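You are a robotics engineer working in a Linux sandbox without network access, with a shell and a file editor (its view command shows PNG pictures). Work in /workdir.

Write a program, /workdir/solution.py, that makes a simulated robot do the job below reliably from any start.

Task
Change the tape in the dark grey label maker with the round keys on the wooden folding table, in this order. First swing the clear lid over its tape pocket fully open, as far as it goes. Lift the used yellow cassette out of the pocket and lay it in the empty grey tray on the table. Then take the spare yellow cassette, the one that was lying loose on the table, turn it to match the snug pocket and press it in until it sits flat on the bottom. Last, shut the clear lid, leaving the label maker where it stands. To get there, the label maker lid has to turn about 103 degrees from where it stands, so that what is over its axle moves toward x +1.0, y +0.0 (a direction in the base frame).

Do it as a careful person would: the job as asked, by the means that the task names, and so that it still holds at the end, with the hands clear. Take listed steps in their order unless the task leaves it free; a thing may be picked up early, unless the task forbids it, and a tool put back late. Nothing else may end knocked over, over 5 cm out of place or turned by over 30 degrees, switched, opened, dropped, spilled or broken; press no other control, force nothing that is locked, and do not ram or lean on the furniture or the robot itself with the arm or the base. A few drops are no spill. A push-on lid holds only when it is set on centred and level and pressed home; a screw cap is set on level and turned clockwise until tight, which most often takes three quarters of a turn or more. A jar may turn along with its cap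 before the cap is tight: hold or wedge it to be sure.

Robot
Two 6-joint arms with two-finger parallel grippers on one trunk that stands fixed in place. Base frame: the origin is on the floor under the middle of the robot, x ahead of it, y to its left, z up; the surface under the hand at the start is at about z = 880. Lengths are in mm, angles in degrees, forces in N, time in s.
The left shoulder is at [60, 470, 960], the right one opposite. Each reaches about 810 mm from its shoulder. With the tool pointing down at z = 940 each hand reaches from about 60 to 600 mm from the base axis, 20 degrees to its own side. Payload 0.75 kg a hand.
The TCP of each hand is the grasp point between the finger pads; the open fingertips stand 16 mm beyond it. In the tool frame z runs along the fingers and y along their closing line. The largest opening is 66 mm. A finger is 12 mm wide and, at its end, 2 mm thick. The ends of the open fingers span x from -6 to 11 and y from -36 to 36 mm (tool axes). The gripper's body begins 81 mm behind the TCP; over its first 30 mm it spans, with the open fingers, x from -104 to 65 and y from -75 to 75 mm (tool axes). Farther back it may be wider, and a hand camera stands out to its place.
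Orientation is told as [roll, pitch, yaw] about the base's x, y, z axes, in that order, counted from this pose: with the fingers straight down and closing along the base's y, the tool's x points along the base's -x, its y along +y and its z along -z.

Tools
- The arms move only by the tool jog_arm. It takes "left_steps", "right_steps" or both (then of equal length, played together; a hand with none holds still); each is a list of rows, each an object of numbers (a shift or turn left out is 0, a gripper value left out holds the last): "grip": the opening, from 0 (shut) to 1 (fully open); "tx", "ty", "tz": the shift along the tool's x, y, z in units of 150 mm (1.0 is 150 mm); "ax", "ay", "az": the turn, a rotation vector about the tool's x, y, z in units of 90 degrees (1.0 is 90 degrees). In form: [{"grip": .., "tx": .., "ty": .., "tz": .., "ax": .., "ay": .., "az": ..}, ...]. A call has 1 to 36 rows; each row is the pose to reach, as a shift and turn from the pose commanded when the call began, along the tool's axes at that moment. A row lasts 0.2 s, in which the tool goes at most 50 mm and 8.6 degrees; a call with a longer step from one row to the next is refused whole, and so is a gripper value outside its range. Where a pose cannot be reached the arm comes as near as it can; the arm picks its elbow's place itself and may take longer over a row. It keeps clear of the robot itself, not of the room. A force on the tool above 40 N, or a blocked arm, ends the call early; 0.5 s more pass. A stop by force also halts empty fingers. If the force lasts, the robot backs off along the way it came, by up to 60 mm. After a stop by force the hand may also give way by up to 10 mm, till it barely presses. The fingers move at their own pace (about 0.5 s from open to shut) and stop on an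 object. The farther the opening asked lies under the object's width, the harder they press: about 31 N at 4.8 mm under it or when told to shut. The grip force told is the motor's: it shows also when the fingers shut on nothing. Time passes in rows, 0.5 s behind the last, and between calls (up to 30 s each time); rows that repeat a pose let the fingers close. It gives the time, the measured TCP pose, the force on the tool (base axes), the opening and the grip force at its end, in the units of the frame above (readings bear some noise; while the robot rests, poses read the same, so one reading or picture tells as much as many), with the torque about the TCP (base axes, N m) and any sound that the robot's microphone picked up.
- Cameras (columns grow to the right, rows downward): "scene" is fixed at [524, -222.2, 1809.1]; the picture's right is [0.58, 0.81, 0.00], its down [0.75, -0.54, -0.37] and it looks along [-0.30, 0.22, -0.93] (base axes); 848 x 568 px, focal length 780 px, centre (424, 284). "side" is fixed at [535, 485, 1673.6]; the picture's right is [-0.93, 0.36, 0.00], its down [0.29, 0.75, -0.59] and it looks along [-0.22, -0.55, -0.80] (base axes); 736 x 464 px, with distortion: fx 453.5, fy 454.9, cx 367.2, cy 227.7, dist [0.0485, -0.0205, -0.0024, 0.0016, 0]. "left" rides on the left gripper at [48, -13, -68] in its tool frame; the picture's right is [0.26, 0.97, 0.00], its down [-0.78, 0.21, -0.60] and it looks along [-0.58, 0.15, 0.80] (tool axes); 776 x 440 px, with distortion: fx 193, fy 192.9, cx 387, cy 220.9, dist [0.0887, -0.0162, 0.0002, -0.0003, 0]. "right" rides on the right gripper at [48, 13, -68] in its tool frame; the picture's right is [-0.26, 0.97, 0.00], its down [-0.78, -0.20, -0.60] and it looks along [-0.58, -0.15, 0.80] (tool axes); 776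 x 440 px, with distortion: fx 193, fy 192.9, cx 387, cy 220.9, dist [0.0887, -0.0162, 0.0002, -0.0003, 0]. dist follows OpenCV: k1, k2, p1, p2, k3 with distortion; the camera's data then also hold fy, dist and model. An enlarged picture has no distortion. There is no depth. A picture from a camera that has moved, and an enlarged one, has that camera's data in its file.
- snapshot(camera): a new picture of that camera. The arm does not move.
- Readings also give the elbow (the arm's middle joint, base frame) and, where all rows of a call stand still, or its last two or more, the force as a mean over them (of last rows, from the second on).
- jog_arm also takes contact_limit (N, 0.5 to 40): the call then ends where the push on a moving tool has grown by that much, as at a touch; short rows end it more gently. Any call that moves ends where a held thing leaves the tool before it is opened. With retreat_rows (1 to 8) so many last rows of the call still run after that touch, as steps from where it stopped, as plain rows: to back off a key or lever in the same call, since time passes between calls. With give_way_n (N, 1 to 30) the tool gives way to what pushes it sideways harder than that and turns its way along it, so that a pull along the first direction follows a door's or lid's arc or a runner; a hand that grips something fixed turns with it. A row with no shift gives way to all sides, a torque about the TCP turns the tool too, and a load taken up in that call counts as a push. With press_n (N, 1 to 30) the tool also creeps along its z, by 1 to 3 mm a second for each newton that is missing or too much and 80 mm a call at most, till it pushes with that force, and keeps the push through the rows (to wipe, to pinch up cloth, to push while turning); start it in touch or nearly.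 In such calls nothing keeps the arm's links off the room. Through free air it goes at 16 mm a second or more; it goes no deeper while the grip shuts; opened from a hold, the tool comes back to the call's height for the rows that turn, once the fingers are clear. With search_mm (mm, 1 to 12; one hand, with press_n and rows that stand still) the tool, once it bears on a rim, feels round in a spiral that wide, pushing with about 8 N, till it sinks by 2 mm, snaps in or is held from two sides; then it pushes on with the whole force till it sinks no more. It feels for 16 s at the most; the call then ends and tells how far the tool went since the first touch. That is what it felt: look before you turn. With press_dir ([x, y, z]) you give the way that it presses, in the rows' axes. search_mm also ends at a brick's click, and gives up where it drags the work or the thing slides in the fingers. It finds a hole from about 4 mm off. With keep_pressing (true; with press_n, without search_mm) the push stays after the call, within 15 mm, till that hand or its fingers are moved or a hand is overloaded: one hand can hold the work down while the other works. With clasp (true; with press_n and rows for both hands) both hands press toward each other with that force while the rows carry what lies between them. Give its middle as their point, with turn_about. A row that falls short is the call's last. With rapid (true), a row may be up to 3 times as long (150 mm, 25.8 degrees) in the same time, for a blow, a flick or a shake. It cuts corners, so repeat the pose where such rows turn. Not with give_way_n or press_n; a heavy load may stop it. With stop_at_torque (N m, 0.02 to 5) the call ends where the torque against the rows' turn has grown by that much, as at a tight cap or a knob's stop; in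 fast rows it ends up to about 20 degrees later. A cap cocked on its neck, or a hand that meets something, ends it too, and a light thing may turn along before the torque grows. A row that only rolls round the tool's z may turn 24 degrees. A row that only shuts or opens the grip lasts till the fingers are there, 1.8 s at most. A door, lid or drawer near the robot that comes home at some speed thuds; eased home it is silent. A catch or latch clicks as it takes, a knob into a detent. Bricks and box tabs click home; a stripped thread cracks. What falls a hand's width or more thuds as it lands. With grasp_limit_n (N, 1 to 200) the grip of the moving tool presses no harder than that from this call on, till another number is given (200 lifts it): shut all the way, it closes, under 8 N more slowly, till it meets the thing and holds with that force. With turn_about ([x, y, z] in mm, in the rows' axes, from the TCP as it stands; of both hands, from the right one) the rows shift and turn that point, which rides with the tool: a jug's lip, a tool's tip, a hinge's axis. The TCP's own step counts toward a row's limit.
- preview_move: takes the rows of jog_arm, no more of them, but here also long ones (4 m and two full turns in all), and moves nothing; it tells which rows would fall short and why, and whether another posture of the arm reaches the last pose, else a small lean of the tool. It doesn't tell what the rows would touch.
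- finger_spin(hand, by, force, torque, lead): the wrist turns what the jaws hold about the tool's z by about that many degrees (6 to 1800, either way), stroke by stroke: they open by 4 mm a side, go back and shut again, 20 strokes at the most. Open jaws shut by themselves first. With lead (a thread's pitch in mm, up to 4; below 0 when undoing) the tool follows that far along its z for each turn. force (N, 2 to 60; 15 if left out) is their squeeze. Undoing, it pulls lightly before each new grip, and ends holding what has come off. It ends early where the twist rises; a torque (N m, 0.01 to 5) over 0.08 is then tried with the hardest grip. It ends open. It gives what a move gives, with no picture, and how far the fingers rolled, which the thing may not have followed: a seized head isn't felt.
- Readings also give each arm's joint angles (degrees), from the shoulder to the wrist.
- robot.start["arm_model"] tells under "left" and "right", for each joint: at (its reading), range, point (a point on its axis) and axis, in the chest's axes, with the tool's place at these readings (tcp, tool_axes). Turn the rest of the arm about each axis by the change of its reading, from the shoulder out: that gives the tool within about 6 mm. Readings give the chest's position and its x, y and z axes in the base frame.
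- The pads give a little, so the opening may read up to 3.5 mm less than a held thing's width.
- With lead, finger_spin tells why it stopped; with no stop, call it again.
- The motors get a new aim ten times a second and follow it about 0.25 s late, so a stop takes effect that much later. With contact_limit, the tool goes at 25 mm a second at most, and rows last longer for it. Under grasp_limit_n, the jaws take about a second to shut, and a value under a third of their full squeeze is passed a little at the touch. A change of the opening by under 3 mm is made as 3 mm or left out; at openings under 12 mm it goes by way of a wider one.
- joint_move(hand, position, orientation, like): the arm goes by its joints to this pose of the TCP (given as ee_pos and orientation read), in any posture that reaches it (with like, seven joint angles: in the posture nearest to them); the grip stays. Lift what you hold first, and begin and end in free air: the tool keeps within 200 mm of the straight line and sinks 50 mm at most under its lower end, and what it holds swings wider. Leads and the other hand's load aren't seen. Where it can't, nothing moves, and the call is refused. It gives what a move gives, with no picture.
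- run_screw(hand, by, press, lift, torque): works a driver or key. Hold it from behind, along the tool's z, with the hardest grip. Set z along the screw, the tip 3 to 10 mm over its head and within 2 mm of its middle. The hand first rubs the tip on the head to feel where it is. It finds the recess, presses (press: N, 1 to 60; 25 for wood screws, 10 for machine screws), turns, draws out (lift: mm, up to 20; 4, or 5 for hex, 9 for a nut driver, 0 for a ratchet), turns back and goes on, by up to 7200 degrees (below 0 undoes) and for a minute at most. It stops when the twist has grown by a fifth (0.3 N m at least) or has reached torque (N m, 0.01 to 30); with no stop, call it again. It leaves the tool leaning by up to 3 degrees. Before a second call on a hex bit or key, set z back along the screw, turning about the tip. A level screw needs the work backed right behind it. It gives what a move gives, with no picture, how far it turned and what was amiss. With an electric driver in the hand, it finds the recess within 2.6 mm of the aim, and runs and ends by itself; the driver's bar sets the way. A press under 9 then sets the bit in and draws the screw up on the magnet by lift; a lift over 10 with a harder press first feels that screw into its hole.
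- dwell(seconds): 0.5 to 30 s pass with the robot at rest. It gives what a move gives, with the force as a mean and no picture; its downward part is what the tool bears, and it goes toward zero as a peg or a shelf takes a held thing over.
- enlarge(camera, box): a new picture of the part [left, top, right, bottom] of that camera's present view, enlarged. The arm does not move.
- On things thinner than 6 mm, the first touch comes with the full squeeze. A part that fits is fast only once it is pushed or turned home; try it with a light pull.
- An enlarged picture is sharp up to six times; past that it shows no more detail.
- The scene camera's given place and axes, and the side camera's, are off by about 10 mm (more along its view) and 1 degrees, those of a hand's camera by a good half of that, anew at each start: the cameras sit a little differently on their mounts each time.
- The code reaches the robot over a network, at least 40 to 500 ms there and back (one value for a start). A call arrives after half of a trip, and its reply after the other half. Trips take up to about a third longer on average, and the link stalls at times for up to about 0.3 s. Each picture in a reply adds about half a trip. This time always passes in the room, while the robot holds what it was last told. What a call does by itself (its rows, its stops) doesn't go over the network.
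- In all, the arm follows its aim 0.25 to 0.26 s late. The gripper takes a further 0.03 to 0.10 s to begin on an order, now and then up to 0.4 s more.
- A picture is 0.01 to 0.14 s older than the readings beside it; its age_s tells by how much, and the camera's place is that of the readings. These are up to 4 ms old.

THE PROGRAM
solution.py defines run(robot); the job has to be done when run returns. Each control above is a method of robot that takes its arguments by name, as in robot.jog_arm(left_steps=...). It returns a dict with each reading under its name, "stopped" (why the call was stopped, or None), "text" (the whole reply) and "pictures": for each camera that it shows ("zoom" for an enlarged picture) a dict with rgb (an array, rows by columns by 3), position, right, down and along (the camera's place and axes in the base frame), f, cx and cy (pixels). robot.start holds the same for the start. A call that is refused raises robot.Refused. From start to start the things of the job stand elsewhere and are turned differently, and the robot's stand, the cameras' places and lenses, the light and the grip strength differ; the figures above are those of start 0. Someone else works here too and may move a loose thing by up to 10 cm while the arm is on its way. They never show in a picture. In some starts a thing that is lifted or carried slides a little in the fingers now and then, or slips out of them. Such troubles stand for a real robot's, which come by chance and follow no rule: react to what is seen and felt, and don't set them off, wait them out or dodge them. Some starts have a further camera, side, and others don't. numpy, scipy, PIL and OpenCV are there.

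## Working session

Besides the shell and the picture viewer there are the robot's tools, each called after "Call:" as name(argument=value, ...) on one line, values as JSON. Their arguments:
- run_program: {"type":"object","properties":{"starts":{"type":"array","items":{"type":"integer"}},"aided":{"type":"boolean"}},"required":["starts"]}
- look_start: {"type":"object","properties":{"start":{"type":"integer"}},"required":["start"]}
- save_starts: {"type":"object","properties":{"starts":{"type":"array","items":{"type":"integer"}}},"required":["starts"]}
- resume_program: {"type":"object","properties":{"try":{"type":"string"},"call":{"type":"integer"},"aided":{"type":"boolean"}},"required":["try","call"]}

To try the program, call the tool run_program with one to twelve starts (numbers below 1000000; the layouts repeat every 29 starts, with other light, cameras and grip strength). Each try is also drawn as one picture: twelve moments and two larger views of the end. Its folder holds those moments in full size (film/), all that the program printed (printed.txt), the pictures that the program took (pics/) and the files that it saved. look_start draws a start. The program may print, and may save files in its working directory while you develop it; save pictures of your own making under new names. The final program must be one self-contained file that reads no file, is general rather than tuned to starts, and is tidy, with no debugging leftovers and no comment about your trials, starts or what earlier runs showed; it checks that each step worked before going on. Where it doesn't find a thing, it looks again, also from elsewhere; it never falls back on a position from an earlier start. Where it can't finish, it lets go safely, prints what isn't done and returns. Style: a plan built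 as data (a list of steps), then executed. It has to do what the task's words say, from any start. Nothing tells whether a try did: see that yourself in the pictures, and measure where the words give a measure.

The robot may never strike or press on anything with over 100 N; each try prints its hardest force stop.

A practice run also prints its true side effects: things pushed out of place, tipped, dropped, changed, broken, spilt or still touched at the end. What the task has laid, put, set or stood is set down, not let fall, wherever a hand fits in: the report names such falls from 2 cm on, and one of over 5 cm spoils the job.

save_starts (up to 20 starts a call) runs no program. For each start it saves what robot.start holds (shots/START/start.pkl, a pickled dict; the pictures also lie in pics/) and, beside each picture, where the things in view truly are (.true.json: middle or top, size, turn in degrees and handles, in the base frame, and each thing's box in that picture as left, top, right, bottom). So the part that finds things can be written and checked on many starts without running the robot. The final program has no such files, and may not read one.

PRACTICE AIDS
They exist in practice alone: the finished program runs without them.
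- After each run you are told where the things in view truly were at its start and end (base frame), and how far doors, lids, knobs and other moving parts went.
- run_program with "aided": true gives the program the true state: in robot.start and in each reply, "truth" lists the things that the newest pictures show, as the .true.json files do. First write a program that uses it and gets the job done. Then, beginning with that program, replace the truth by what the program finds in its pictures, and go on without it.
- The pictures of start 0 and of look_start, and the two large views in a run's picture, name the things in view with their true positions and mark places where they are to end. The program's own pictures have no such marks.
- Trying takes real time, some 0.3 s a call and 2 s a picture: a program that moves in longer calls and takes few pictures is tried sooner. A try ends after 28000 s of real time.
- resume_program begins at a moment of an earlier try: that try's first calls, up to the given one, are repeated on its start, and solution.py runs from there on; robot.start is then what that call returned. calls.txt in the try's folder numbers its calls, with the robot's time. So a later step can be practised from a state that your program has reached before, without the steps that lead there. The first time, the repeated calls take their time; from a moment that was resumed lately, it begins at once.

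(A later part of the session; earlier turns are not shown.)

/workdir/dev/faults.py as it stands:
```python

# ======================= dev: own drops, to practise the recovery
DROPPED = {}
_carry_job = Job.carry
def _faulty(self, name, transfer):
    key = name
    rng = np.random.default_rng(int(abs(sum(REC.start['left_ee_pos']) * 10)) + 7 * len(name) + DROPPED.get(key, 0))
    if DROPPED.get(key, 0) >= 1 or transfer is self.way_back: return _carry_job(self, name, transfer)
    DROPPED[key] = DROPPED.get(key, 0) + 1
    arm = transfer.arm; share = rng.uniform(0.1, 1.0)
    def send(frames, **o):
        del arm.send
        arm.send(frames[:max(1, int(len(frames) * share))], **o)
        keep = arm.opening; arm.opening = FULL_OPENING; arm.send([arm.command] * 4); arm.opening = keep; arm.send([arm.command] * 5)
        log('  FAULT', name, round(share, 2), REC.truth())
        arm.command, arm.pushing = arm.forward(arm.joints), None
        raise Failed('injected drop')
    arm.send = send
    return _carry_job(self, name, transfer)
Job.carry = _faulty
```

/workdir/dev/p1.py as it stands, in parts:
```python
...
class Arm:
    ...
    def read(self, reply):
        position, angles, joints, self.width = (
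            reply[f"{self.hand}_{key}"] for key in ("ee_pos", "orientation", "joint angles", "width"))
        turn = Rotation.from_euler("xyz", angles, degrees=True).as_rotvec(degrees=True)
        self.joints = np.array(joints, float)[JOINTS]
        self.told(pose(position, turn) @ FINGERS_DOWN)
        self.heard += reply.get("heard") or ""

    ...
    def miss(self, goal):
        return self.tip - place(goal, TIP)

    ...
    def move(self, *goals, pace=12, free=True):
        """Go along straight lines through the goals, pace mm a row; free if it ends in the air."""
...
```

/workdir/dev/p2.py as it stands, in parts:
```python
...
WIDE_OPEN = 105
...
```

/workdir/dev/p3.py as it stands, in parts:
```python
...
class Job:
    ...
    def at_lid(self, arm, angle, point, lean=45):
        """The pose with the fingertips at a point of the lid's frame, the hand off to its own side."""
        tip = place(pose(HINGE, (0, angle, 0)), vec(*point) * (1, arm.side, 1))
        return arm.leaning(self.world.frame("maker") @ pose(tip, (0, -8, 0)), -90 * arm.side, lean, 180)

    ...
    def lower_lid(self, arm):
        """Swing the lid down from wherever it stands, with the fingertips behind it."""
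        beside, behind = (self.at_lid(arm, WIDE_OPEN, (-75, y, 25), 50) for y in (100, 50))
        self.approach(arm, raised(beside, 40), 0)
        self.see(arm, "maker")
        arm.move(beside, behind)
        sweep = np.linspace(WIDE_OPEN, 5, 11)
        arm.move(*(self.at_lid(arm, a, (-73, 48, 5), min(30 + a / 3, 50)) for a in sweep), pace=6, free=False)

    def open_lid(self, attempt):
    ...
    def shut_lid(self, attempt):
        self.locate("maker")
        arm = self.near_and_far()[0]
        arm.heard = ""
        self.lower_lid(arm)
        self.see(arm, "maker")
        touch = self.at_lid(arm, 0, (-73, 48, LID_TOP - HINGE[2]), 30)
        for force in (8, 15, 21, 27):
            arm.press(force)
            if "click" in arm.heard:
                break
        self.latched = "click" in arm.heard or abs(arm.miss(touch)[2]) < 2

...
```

```bash
cd /workdir/dev && python3 - <<'E'
def edit(f,*pairs):
    p=open(f).read()
    for a,b in pairs:
        assert p.count(a)==1,(a,p.count(a)); p=p.replace(a,b)
    open(f,'w').write(p)
edit('p3.py',
('''self.at_lid(arm, WIDE_OPEN, (-75, y, 25), 50) for y in (100, 50))''','''self.at_lid(arm, WIDE_OPEN, (-65, y, 25), 50) for y in (100, 50))'''),
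('''        sweep = np.linspace(WIDE_OPEN, 5, 11)
        arm.move(*(self.at_lid(arm, a, (-73, 48, 5), min(30 + a / 3, 50)) for a in sweep), pace=6, free=False)
''','''        sweep = [self.at_lid(arm, a, (-73 + a / 10, 48, 5), min(30 + a / 3, 50)) for a in range(WIDE_OPEN, 0, -10)]
        arm.move(*sweep, pace=6, free=False)
'''),
('''            if "click" in arm.heard:
''','''            if "click" in arm.heard or arm.miss(touch)[2] < -2.5:
'''))
E
awk 'length>120{print FILENAME": "FNR}' p1.py p2.py p3.py; sed -i 's/arm.command, arm.pushing = arm.forward(arm.joints), None/arm.pushing = None/' faults.py; cat p1.py p2.py p3.py harness.py faults.py > ../solution.py && python3 -m py_compile ../solution.py; OMP_NUM_THREADS=1 python3 dry.py 2>&1 | cut -c1-170 | head -26
```

```text
410 -100 ['ok s508 l31 w31', 'ok s597 l11 w69', 'ok s471 l31 w42']
410 -50 ['ok s483 l31 w25', 'ok s597 l11 w66', 'ok s489 l31 w41']
410 0 ['ok s510 l31 w21', 'ok s558 l26 w68', 'ok s512 l31 w41']
410 50 ['ok s483 l31 w25', 'ok s532 l26 w66', 'ok s489 l31 w41']
410 100 ['ok s508 l31 w31', 'ok s519 l26 w69', 'ok s471 l31 w42']
410 150 ['ok s551 l31 w38', 'ok s513 l26 w64', 'ok s457 l31 w45']
460 -100 ['ok s530 l31 w33', 'ok s597 l11 w73', 'ok s515 l31 w47']
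460 -50 ['ok s524 l31 w27', 'ok s597 l11 w65', 'ok s532 l31 w46']
460 0 ['ok s546 l31 w23', 'ok s582 l24 w70', 'ok s553 l31 w47']
460 50 ['ok s524 l31 w28', 'ok s552 l26 w65', 'ok s532 l31 w46']
460 100 ['ok s530 l31 w33', 'ok s549 l26 w73', 'ok s515 l31 w47']
460 150 ['ok s571 l26 w42', 'ok s517 l26 w67', 'ok s503 l31 w49']
510 -100 ['ok s556 l30 w38', 'ok s597 l11 w61', 'ok s560 l30 w52']
510 -50 ['ok s566 l31 w32', 'ok s597 l11 w65', 'ok s576 l26 w52']
510 0 ['ok s586 l25 w27', 'ok s592 l19 w68', 'ok s587 l20 w53']
510 50 ['ok s566 l31 w32', 'ok s571 l26 w65', 'ok s575 l26 w52']
510 100 ['ok s556 l30 w38', 'ok s546 l26 w61', 'ok s560 l30 w52']
510 150 ['ok s592 l19 w46', 'ok s552 l26 w72', 'ok s549 l31 w53']
560 -100 ['ok s586 l22 w45', 'ok s597 l11 w61', 'ok s596 l13 w58']
560 -50 ['ok s594 l18 w37', 'ok s597 l11 w66', 'the right arm cannot reach the place @1119,1087']
560 0 ['the left arm cannot reach the place @1108,489', 'no hand can get at the cassette @1276,1216', 'the left arm cannot reach the place @1119,1087']
560 50 ['ok s594 l18 w37', 'ok s592 l21 w66', 'the left arm cannot reach the place @1119,1087']
560 100 ['ok s586 l21 w45', 'ok s569 l26 w61', 'ok s596 l14 w58']
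560 150 ['ok s591 l16 w35', 'ok s550 l26 w59', 'ok s588 l17 w58']
```

Call:
run_program(starts=[14,15,10,29], aided=true)

```text
start 14: the program ran to its end; ended at 299 s after 255 calls; force stops 0; side effects: none; picture: runs/028_start14/film.png
truly, at the start (base frame, mm): label maker lid middle [458.0, 50.0, 925.0], turned to -0.0 degrees (shut 0.0, open 105.0); label tape cassette middle [460.0, 50.0, 905.0], turned -90.0 degrees; odds and ends tray middle [319.0, -227.0, 895.0], turned -177.0 degrees; spare tape cassette middle [308.0, 240.0, 889.0], turned 114.0 degrees; label maker tape bay top [460.0, 50.0, 896.0], turned -90.0 degrees; label maker power key middle [322.0, 85.0, 923.0], slid to -0.0 (shut 0.0, open 4.0); label maker print key middle [322.0, 15.0, 923.0], slid to -0.0 (shut 0.0, open 4.0); label maker socks key middle [357.0, 90.0, 923.0], slid to -0.0 (shut 0.0, open 4.0); label maker sheets key middle [357.0, 10.0, 923.0], slid to -0.0 (shut 0.0, open 4.0); label maker towels key middle [357.0, 50.0, 923.0], slid to -0.0 (shut 0.0, open 4.0); label maker middle [400.0, 10.0, 900.0], turned -90.0 degrees; stain brush middle [520.0, 240.0, 897.0], turned -80.0 degrees; sponge middle [520.0, 370.0, 896.0]; label maker cord middle [610.0, 62.0, 890.0]; label maker plug middle [640.0, 175.0, 894.0], turned 0.0 degrees; brass door key middle [635.0, 245.0, 881.0], turned -70.0 degrees
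truly, at the end (base frame, mm): label maker lid middle [513.0, 48.0, 968.0], turned to 105.0 degrees (shut 0.0, open 105.0); label tape cassette middle [471.0, 34.0, 918.0], turned -88.0 degrees; odds and ends tray middle [319.0, -227.0, 895.0], turned -177.0 degrees; spare tape cassette middle [308.0, 240.0, 889.0], turned 114.0 degrees; label maker tape bay top [460.0, 49.0, 896.0], turned -90.0 degrees; label maker power key middle [322.0, 85.0, 923.0], slid to -0.0 (shut 0.0, open 4.0); label maker socks key middle [357.0, 90.0, 923.0], slid to -0.0 (shut 0.0, open 4.0); yellow dishcloth middle [343.0, -452.0, 881.0], its own corners [[249.0, -358.0, 881.0], [236.0, -526.0, 881.0], [432.0, -542.0, 883.0], [446.0, -375.0, 881.0]], 100% lying open; label maker towels key middle [357.0, 50.0, 923.0], slid to -0.0 (shut 0.0, open 4.0); label maker print key middle [322.0, 15.0, 923.0], slid to -0.0 (shut 0.0, open 4.0); label maker sheets key middle [357.0, 10.0, 923.0], slid to -0.0 (shut 0.0, open 4.0); label maker middle [400.0, 9.0, 900.0], turned -90.0 degrees; stain brush middle [520.0, 240.0, 897.0], turned -80.0 degrees; kitchen scale tare button middle [514.0, -385.0, 899.0], slid to -0.0 (shut 0.0, open 2.0); sponge middle [520.0, 370.0, 896.0]
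truly, parts that move: label maker lid turns from 0 (shut) to 105 (open) degrees: -0 at the start, -0 to 105 on the way, 105 at the end; label maker power key slides from 0 (shut) to 4 (open) mm: -0 at the start, -0 to -0 on the way, -0 at the end; label maker print key slides from 0 (shut) to 4 (open) mm: -0 at the start, -0 to -0 on the way, -0 at the end; label maker socks key slides from 0 (shut) to 4 (open) mm: -0 at the start, -0 to -0 on the way, -0 at the end; label maker sheets key slides from 0 (shut) to 4 (open) mm: -0 at the start, -0 to -0 on the way, -0 at the end; label maker towels key slides from 0 (shut) to 4 (open) mm: -0 at the start, -0 to -0 on the way, -0 at the end; kitchen scale tare button slides from 0 (shut) to 2 (open) mm: -0 at the start, -0 to -0 on the way, -0 at the end
lay the used cassette in the tray: injected drop
lay the used cassette in the tray: not done yet
lay the used cassette in the tray: the left hand does not see the used where it was
lay the used cassette in the tray: not done yet
lay the used cassette in the tray: the left hand does not see the used where it was
lay the used cassette in the tray: not done yet
lay the used cassette in the tray: the left hand does not see the used where it was
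lay the used cassette in the tray: not done yet
lay the used cassette in the tray: the left hand does not see the used where it was
lay the used cassette in the tray: not done yet
Not done: lay the used cassette in the tray; put the spare cassette in the pocket; press the spare cassette flat; shut the lid; see that the used cassette still lies in the tray

start 15: the program ran to its end; ended at 448 s after 323 calls; force stops 0; side effects: none; picture: runs/028_start15/film.png
truly, at the start (base frame, mm): label maker lid middle [458.0, 50.0, 925.0], turned to -0.0 degrees (shut 0.0, open 105.0); label tape cassette middle [460.0, 50.0, 905.0], turned -90.0 degrees; odds and ends tray middle [307.0, -191.0, 895.0], turned -173.0 degrees; spare tape cassette middle [378.0, 330.0, 889.0], turned -14.0 degrees; label maker tape bay top [460.0, 50.0, 896.0], turned -90.0 degrees; label maker power key middle [322.0, 85.0, 923.0], slid to -0.0 (shut 0.0, open 4.0); label maker print key middle [322.0, 15.0, 923.0], slid to -0.0 (shut 0.0, open 4.0); label maker socks key middle [357.0, 90.0, 923.0], slid to -0.0 (shut 0.0, open 4.0); label maker sheets key middle [357.0, 10.0, 923.0], slid to -0.0 (shut 0.0, open 4.0); label maker towels key middle [357.0, 50.0, 923.0], slid to -0.0 (shut 0.0, open 4.0); label maker middle [400.0, 10.0, 900.0], turned -90.0 degrees; stain brush middle [520.0, 240.0, 897.0], turned -80.0 degrees; sponge middle [520.0, 370.0, 896.0]; label maker cord middle [610.0, 62.0, 890.0]; label maker plug middle [640.0, 175.0, 894.0], turned 0.0 degrees; brass door key middle [635.0, 245.0, 881.0], turned -70.0 degrees
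truly, at the end (base frame, mm): label maker lid middle [462.0, 51.0, 925.0], turned to -0.0 degrees (shut 0.0, open 105.0); label tape cassette middle [309.0, -190.0, 893.0], turned -84.0 degrees; odds and ends tray middle [298.0, -194.0, 895.0], turned -173.0 degrees; spare tape cassette middle [464.0, 50.0, 905.0], turned -89.0 degrees; label maker tape bay top [464.0, 51.0, 896.0], turned -89.0 degrees; label maker power key middle [326.0, 84.0, 923.0], slid to -0.0 (shut 0.0, open 4.0); label maker socks key middle [361.0, 90.0, 923.0], slid to -0.0 (shut 0.0, open 4.0); yellow dishcloth middle [343.0, -452.0, 881.0], its own corners [[249.0, -358.0, 881.0], [236.0, -526.0, 881.0], [432.0, -542.0, 883.0], [446.0, -375.0, 881.0]], 100% lying open; label maker towels key middle [361.0, 50.0, 923.0], slid to -0.0 (shut 0.0, open 4.0); label maker print key middle [326.0, 14.0, 923.0], slid to -0.0 (shut 0.0, open 4.0); label maker sheets key middle [361.0, 10.0, 923.0], slid to -0.0 (shut 0.0, open 4.0); label maker middle [404.0, 10.0, 900.0], turned -89.0 degrees; stain brush middle [520.0, 240.0, 897.0], turned -80.0 degrees; kitchen scale tare button middle [514.0, -385.0, 899.0], slid to -0.0 (shut 0.0, open 2.0); sponge middle [520.0, 370.0, 896.0]
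truly, parts that move: label maker lid turns from 0 (shut) to 105 (open) degrees: -0 at the start, -0 to 105 on the way, -0 at the end; label maker power key slides from 0 (shut) to 4 (open) mm: -0 at the start, -0 to -0 on the way, -0 at the end; label maker print key slides from 0 (shut) to 4 (open) mm: -0 at the start, -0 to -0 on the way, -0 at the end; label maker socks key slides from 0 (shut) to 4 (open) mm: -0 at the start, -0 to -0 on the way, -0 at the end; label maker sheets key slides from 0 (shut) to 4 (open) mm: -0 at the start, -0 to -0 on the way, -0 at the end; label maker towels key slides from 0 (shut) to 4 (open) mm: -0 at the start, -0 to -0 on the way, -0 at the end; kitchen scale tare button slides from 0 (shut) to 2 (open) mm: -0 at the start, -0 to -0 on the way, -0 at the end
lay the used cassette in the tray: injected drop
lay the used cassette in the tray: not done yet
lay the used cassette in the tray: the left hand does not see the used where it was
lay the used cassette in the tray: not done yet
put the spare cassette in the pocket: injected drop
put the spare cassette in the pocket: not done yet
The tape is changed and the lid is shut.

start 10: the program ran to its end; ended at 381 s after 248 calls; force stops 0; side effects: none; picture: runs/028_start10/film.png
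truly, at the start (base frame, mm): label maker lid middle [508.0, 50.0, 925.0], turned to -0.0 degrees (shut 0.0, open 105.0); label tape cassette middle [510.0, 50.0, 905.0], turned -90.0 degrees; odds and ends tray middle [380.0, -226.0, 895.0], turned -13.0 degrees; spare tape cassette middle [436.0, 317.0, 889.0], turned 70.0 degrees; label maker tape bay top [510.0, 50.0, 896.0], turned -90.0 degrees; label maker print key middle [372.0, 15.0, 923.0], slid to -0.0 (shut 0.0, open 4.0); label maker sheets key middle [407.0, 10.0, 923.0], slid to -0.0 (shut 0.0, open 4.0); label maker power key middle [372.0, 85.0, 923.0], slid to -0.0 (shut 0.0, open 4.0); label maker socks key middle [407.0, 90.0, 923.0], slid to -0.0 (shut 0.0, open 4.0); label maker towels key middle [407.0, 50.0, 923.0], slid to -0.0 (shut 0.0, open 4.0); label maker middle [450.0, 10.0, 900.0], turned -90.0 degrees; stain brush middle [570.0, 240.0, 897.0], turned -80.0 degrees; sponge middle [570.0, 370.0, 896.0]; sock drawer middle [497.0, -180.0, 750.0], slid to -0.0 (shut 0.0, open 336.0); yellow dishcloth middle [393.0, -452.0, 881.0], its own corners [[299.0, -358.0, 881.0], [286.0, -526.0, 881.0], [482.0, -542.0, 883.0], [496.0, -375.0, 881.0]], 100% lying open; stain kit drawer middle [497.0, 260.0, 750.0], slid to 0.0 (shut 0.0, open 336.0)
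truly, at the end (base frame, mm): label maker lid middle [508.0, 47.0, 925.0], turned to -0.0 degrees (shut 0.0, open 105.0); label tape cassette middle [380.0, -224.0, 893.0], turned -106.0 degrees; odds and ends tray middle [372.0, -224.0, 895.0], turned -13.0 degrees; spare tape cassette middle [510.0, 46.0, 905.0], turned 89.0 degrees; label maker tape bay top [510.0, 47.0, 896.0], turned -91.0 degrees; label maker power key middle [373.0, 84.0, 923.0], slid to -0.0 (shut 0.0, open 4.0); label maker socks key middle [408.0, 89.0, 923.0], slid to -0.0 (shut 0.0, open 4.0); label maker towels key middle [407.0, 49.0, 923.0], slid to -0.0 (shut 0.0, open 4.0); label maker print key middle [371.0, 14.0, 923.0], slid to -0.0 (shut 0.0, open 4.0); yellow dishcloth middle [393.0, -452.0, 881.0], its own corners [[299.0, -358.0, 881.0], [286.0, -526.0, 881.0], [482.0, -542.0, 883.0], [496.0, -375.0, 881.0]], 100% lying open; label maker sheets key middle [406.0, 9.0, 923.0], slid to -0.0 (shut 0.0, open 4.0); label maker middle [449.0, 8.0, 900.0], turned -91.0 degrees; stain brush middle [570.0, 240.0, 897.0], turned -80.0 degrees
truly, parts that move: label maker lid turns from 0 (shut) to 105 (open) degrees: -0 at the start, -0 to 105 on the way, -0 at the end; label maker print key slides from 0 (shut) to 4 (open) mm: -0 at the start, -0 to -0 on the way, -0 at the end; label maker sheets key slides from 0 (shut) to 4 (open) mm: -0 at the start, -0 to -0 on the way, -0 at the end; label maker power key slides from 0 (shut) to 4 (open) mm: -0 at the start, -0 to -0 on the way, -0 at the end; label maker socks key slides from 0 (shut) to 4 (open) mm: -0 at the start, -0 to -0 on the way, -0 at the end; label maker towels key slides from 0 (shut) to 4 (open) mm: -0 at the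 start, -0 to -0 on the way, -0 at the end; sock drawer slides from 0 (shut) to 336 (open) mm: -0 at the start, -0 to -0 on the way, -0 at the end; stain kit drawer slides from 0 (shut) to 336 (open) mm: 0 at the start, 0 to 0 on the way, 0 at the end
lay the used cassette in the tray: injected drop
lay the used cassette in the tray: not done yet
put the spare cassette in the pocket: injected drop
put the spare cassette in the pocket: not done yet
The tape is changed and the lid is shut.

start 29: the program ran to its end; ended at 306 s after 224 calls; force stops 0; side effects: none; picture: runs/028_start29/film.png
truly, at the start (base frame, mm): label maker lid middle [458.0, 100.0, 925.0], turned to -0.0 degrees (shut 0.0, open 105.0); label tape cassette middle [460.0, 100.0, 905.0], turned -90.0 degrees; odds and ends tray middle [311.0, -193.0, 895.0], turned -128.0 degrees; spare tape cassette middle [398.0, 282.0, 889.0], turned -17.0 degrees; label maker tape bay top [460.0, 100.0, 896.0], turned -90.0 degrees; label maker power key middle [322.0, 135.0, 923.0], slid to -0.0 (shut 0.0, open 4.0); label maker socks key middle [357.0, 140.0, 923.0], slid to -0.0 (shut 0.0, open 4.0); label maker towels key middle [357.0, 100.0, 923.0], slid to -0.0 (shut 0.0, open 4.0); label maker print key middle [322.0, 65.0, 923.0], slid to -0.0 (shut 0.0, open 4.0); label maker sheets key middle [357.0, 60.0, 923.0], slid to -0.0 (shut 0.0, open 4.0); label maker middle [400.0, 60.0, 900.0], turned -90.0 degrees; stain brush middle [520.0, 290.0, 897.0], turned -80.0 degrees; label maker cord middle [610.0, 112.0, 890.0]; sponge middle [520.0, 420.0, 896.0]; label maker plug middle [640.0, 225.0, 894.0], turned 0.0 degrees; brass door key middle [635.0, 295.0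, 881.0], turned -70.0 degrees
truly, at the end (base frame, mm): label maker lid middle [459.0, 99.0, 925.0], turned to -0.0 degrees (shut 0.0, open 105.0); label tape cassette middle [304.0, -193.0, 893.0], turned 112.0 degrees; odds and ends tray middle [305.0, -197.0, 895.0], turned -128.0 degrees; spare tape cassette middle [458.0, 105.0, 905.0], turned -85.0 degrees; label maker tape bay top [461.0, 99.0, 896.0], turned -90.0 degrees; label maker power key middle [323.0, 135.0, 923.0], slid to -0.0 (shut 0.0, open 4.0); label maker socks key middle [358.0, 140.0, 923.0], slid to -0.0 (shut 0.0, open 4.0); label maker towels key middle [358.0, 100.0, 923.0], slid to -0.0 (shut 0.0, open 4.0); label maker print key middle [323.0, 65.0, 923.0], slid to -0.0 (shut 0.0, open 4.0); yellow dishcloth middle [343.0, -402.0, 881.0], its own corners [[249.0, -308.0, 881.0], [236.0, -476.0, 881.0], [432.0, -492.0, 883.0], [446.0, -325.0, 881.0]], 100% lying open; label maker sheets key middle [358.0, 60.0, 923.0], slid to -0.0 (shut 0.0, open 4.0); label maker middle [401.0, 60.0, 900.0], turned -90.0 degrees; stain brush middle [520.0, 290.0, 897.0], turned -80.0 degrees; kitchen scale tare button middle [514.0, -335.0, 899.0], slid to -0.0 (shut 0.0, open 2.0); sponge middle [520.0, 420.0, 896.0]; stain kit drawer middle [447.0, 310.0, 750.0], slid to 0.0 (shut 0.0, open 336.0)
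truly, parts that move: label maker lid turns from 0 (shut) to 105 (open) degrees: -0 at the start, -0 to 105 on the way, -0 at the end; label maker power key slides from 0 (shut) to 4 (open) mm: -0 at the start, -0 to -0 on the way, -0 at the end; label maker socks key slides from 0 (shut) to 4 (open) mm: -0 at the start, -0 to -0 on the way, -0 at the end; label maker towels key slides from 0 (shut) to 4 (open) mm: -0 at the start, -0 to -0 on the way, -0 at the end; label maker print key slides from 0 (shut) to 4 (open) mm: -0 at the start, -0 to -0 on the way, -0 at the end; label maker sheets key slides from 0 (shut) to 4 (open) mm: -0 at the start, -0 to -0 on the way, -0 at the end; kitchen scale tare button slides from 0 (shut) to 2 (open) mm: -0 at the start, -0 to -0 on the way, -0 at the end; stain kit drawer slides from 0 (shut) to 336 (open) mm: 0 at the start, 0 to 0 on the way, 0 at the end
lay the used cassette in the tray: injected drop
lay the used cassette in the tray: not done yet
put the spare cassette in the pocket: injected drop
The tape is changed and the lid is shut.
```

```bash
cd /workdir/dev && wc -l p1.py p2.py p3.py && ls ../runs | tail -20
```

```text
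  555 p1.py
  279 p2.py
  505 p3.py
 1339 total
022_start16
022_start25
022_start27
023_start16
023_start26
023_start9
024_start18
024_start26
024_start29
026_start13
026_start26
026_start29
026_start9
027_start13
027_start29
027_start6
028_start10
028_start14
028_start15
028_start29
```

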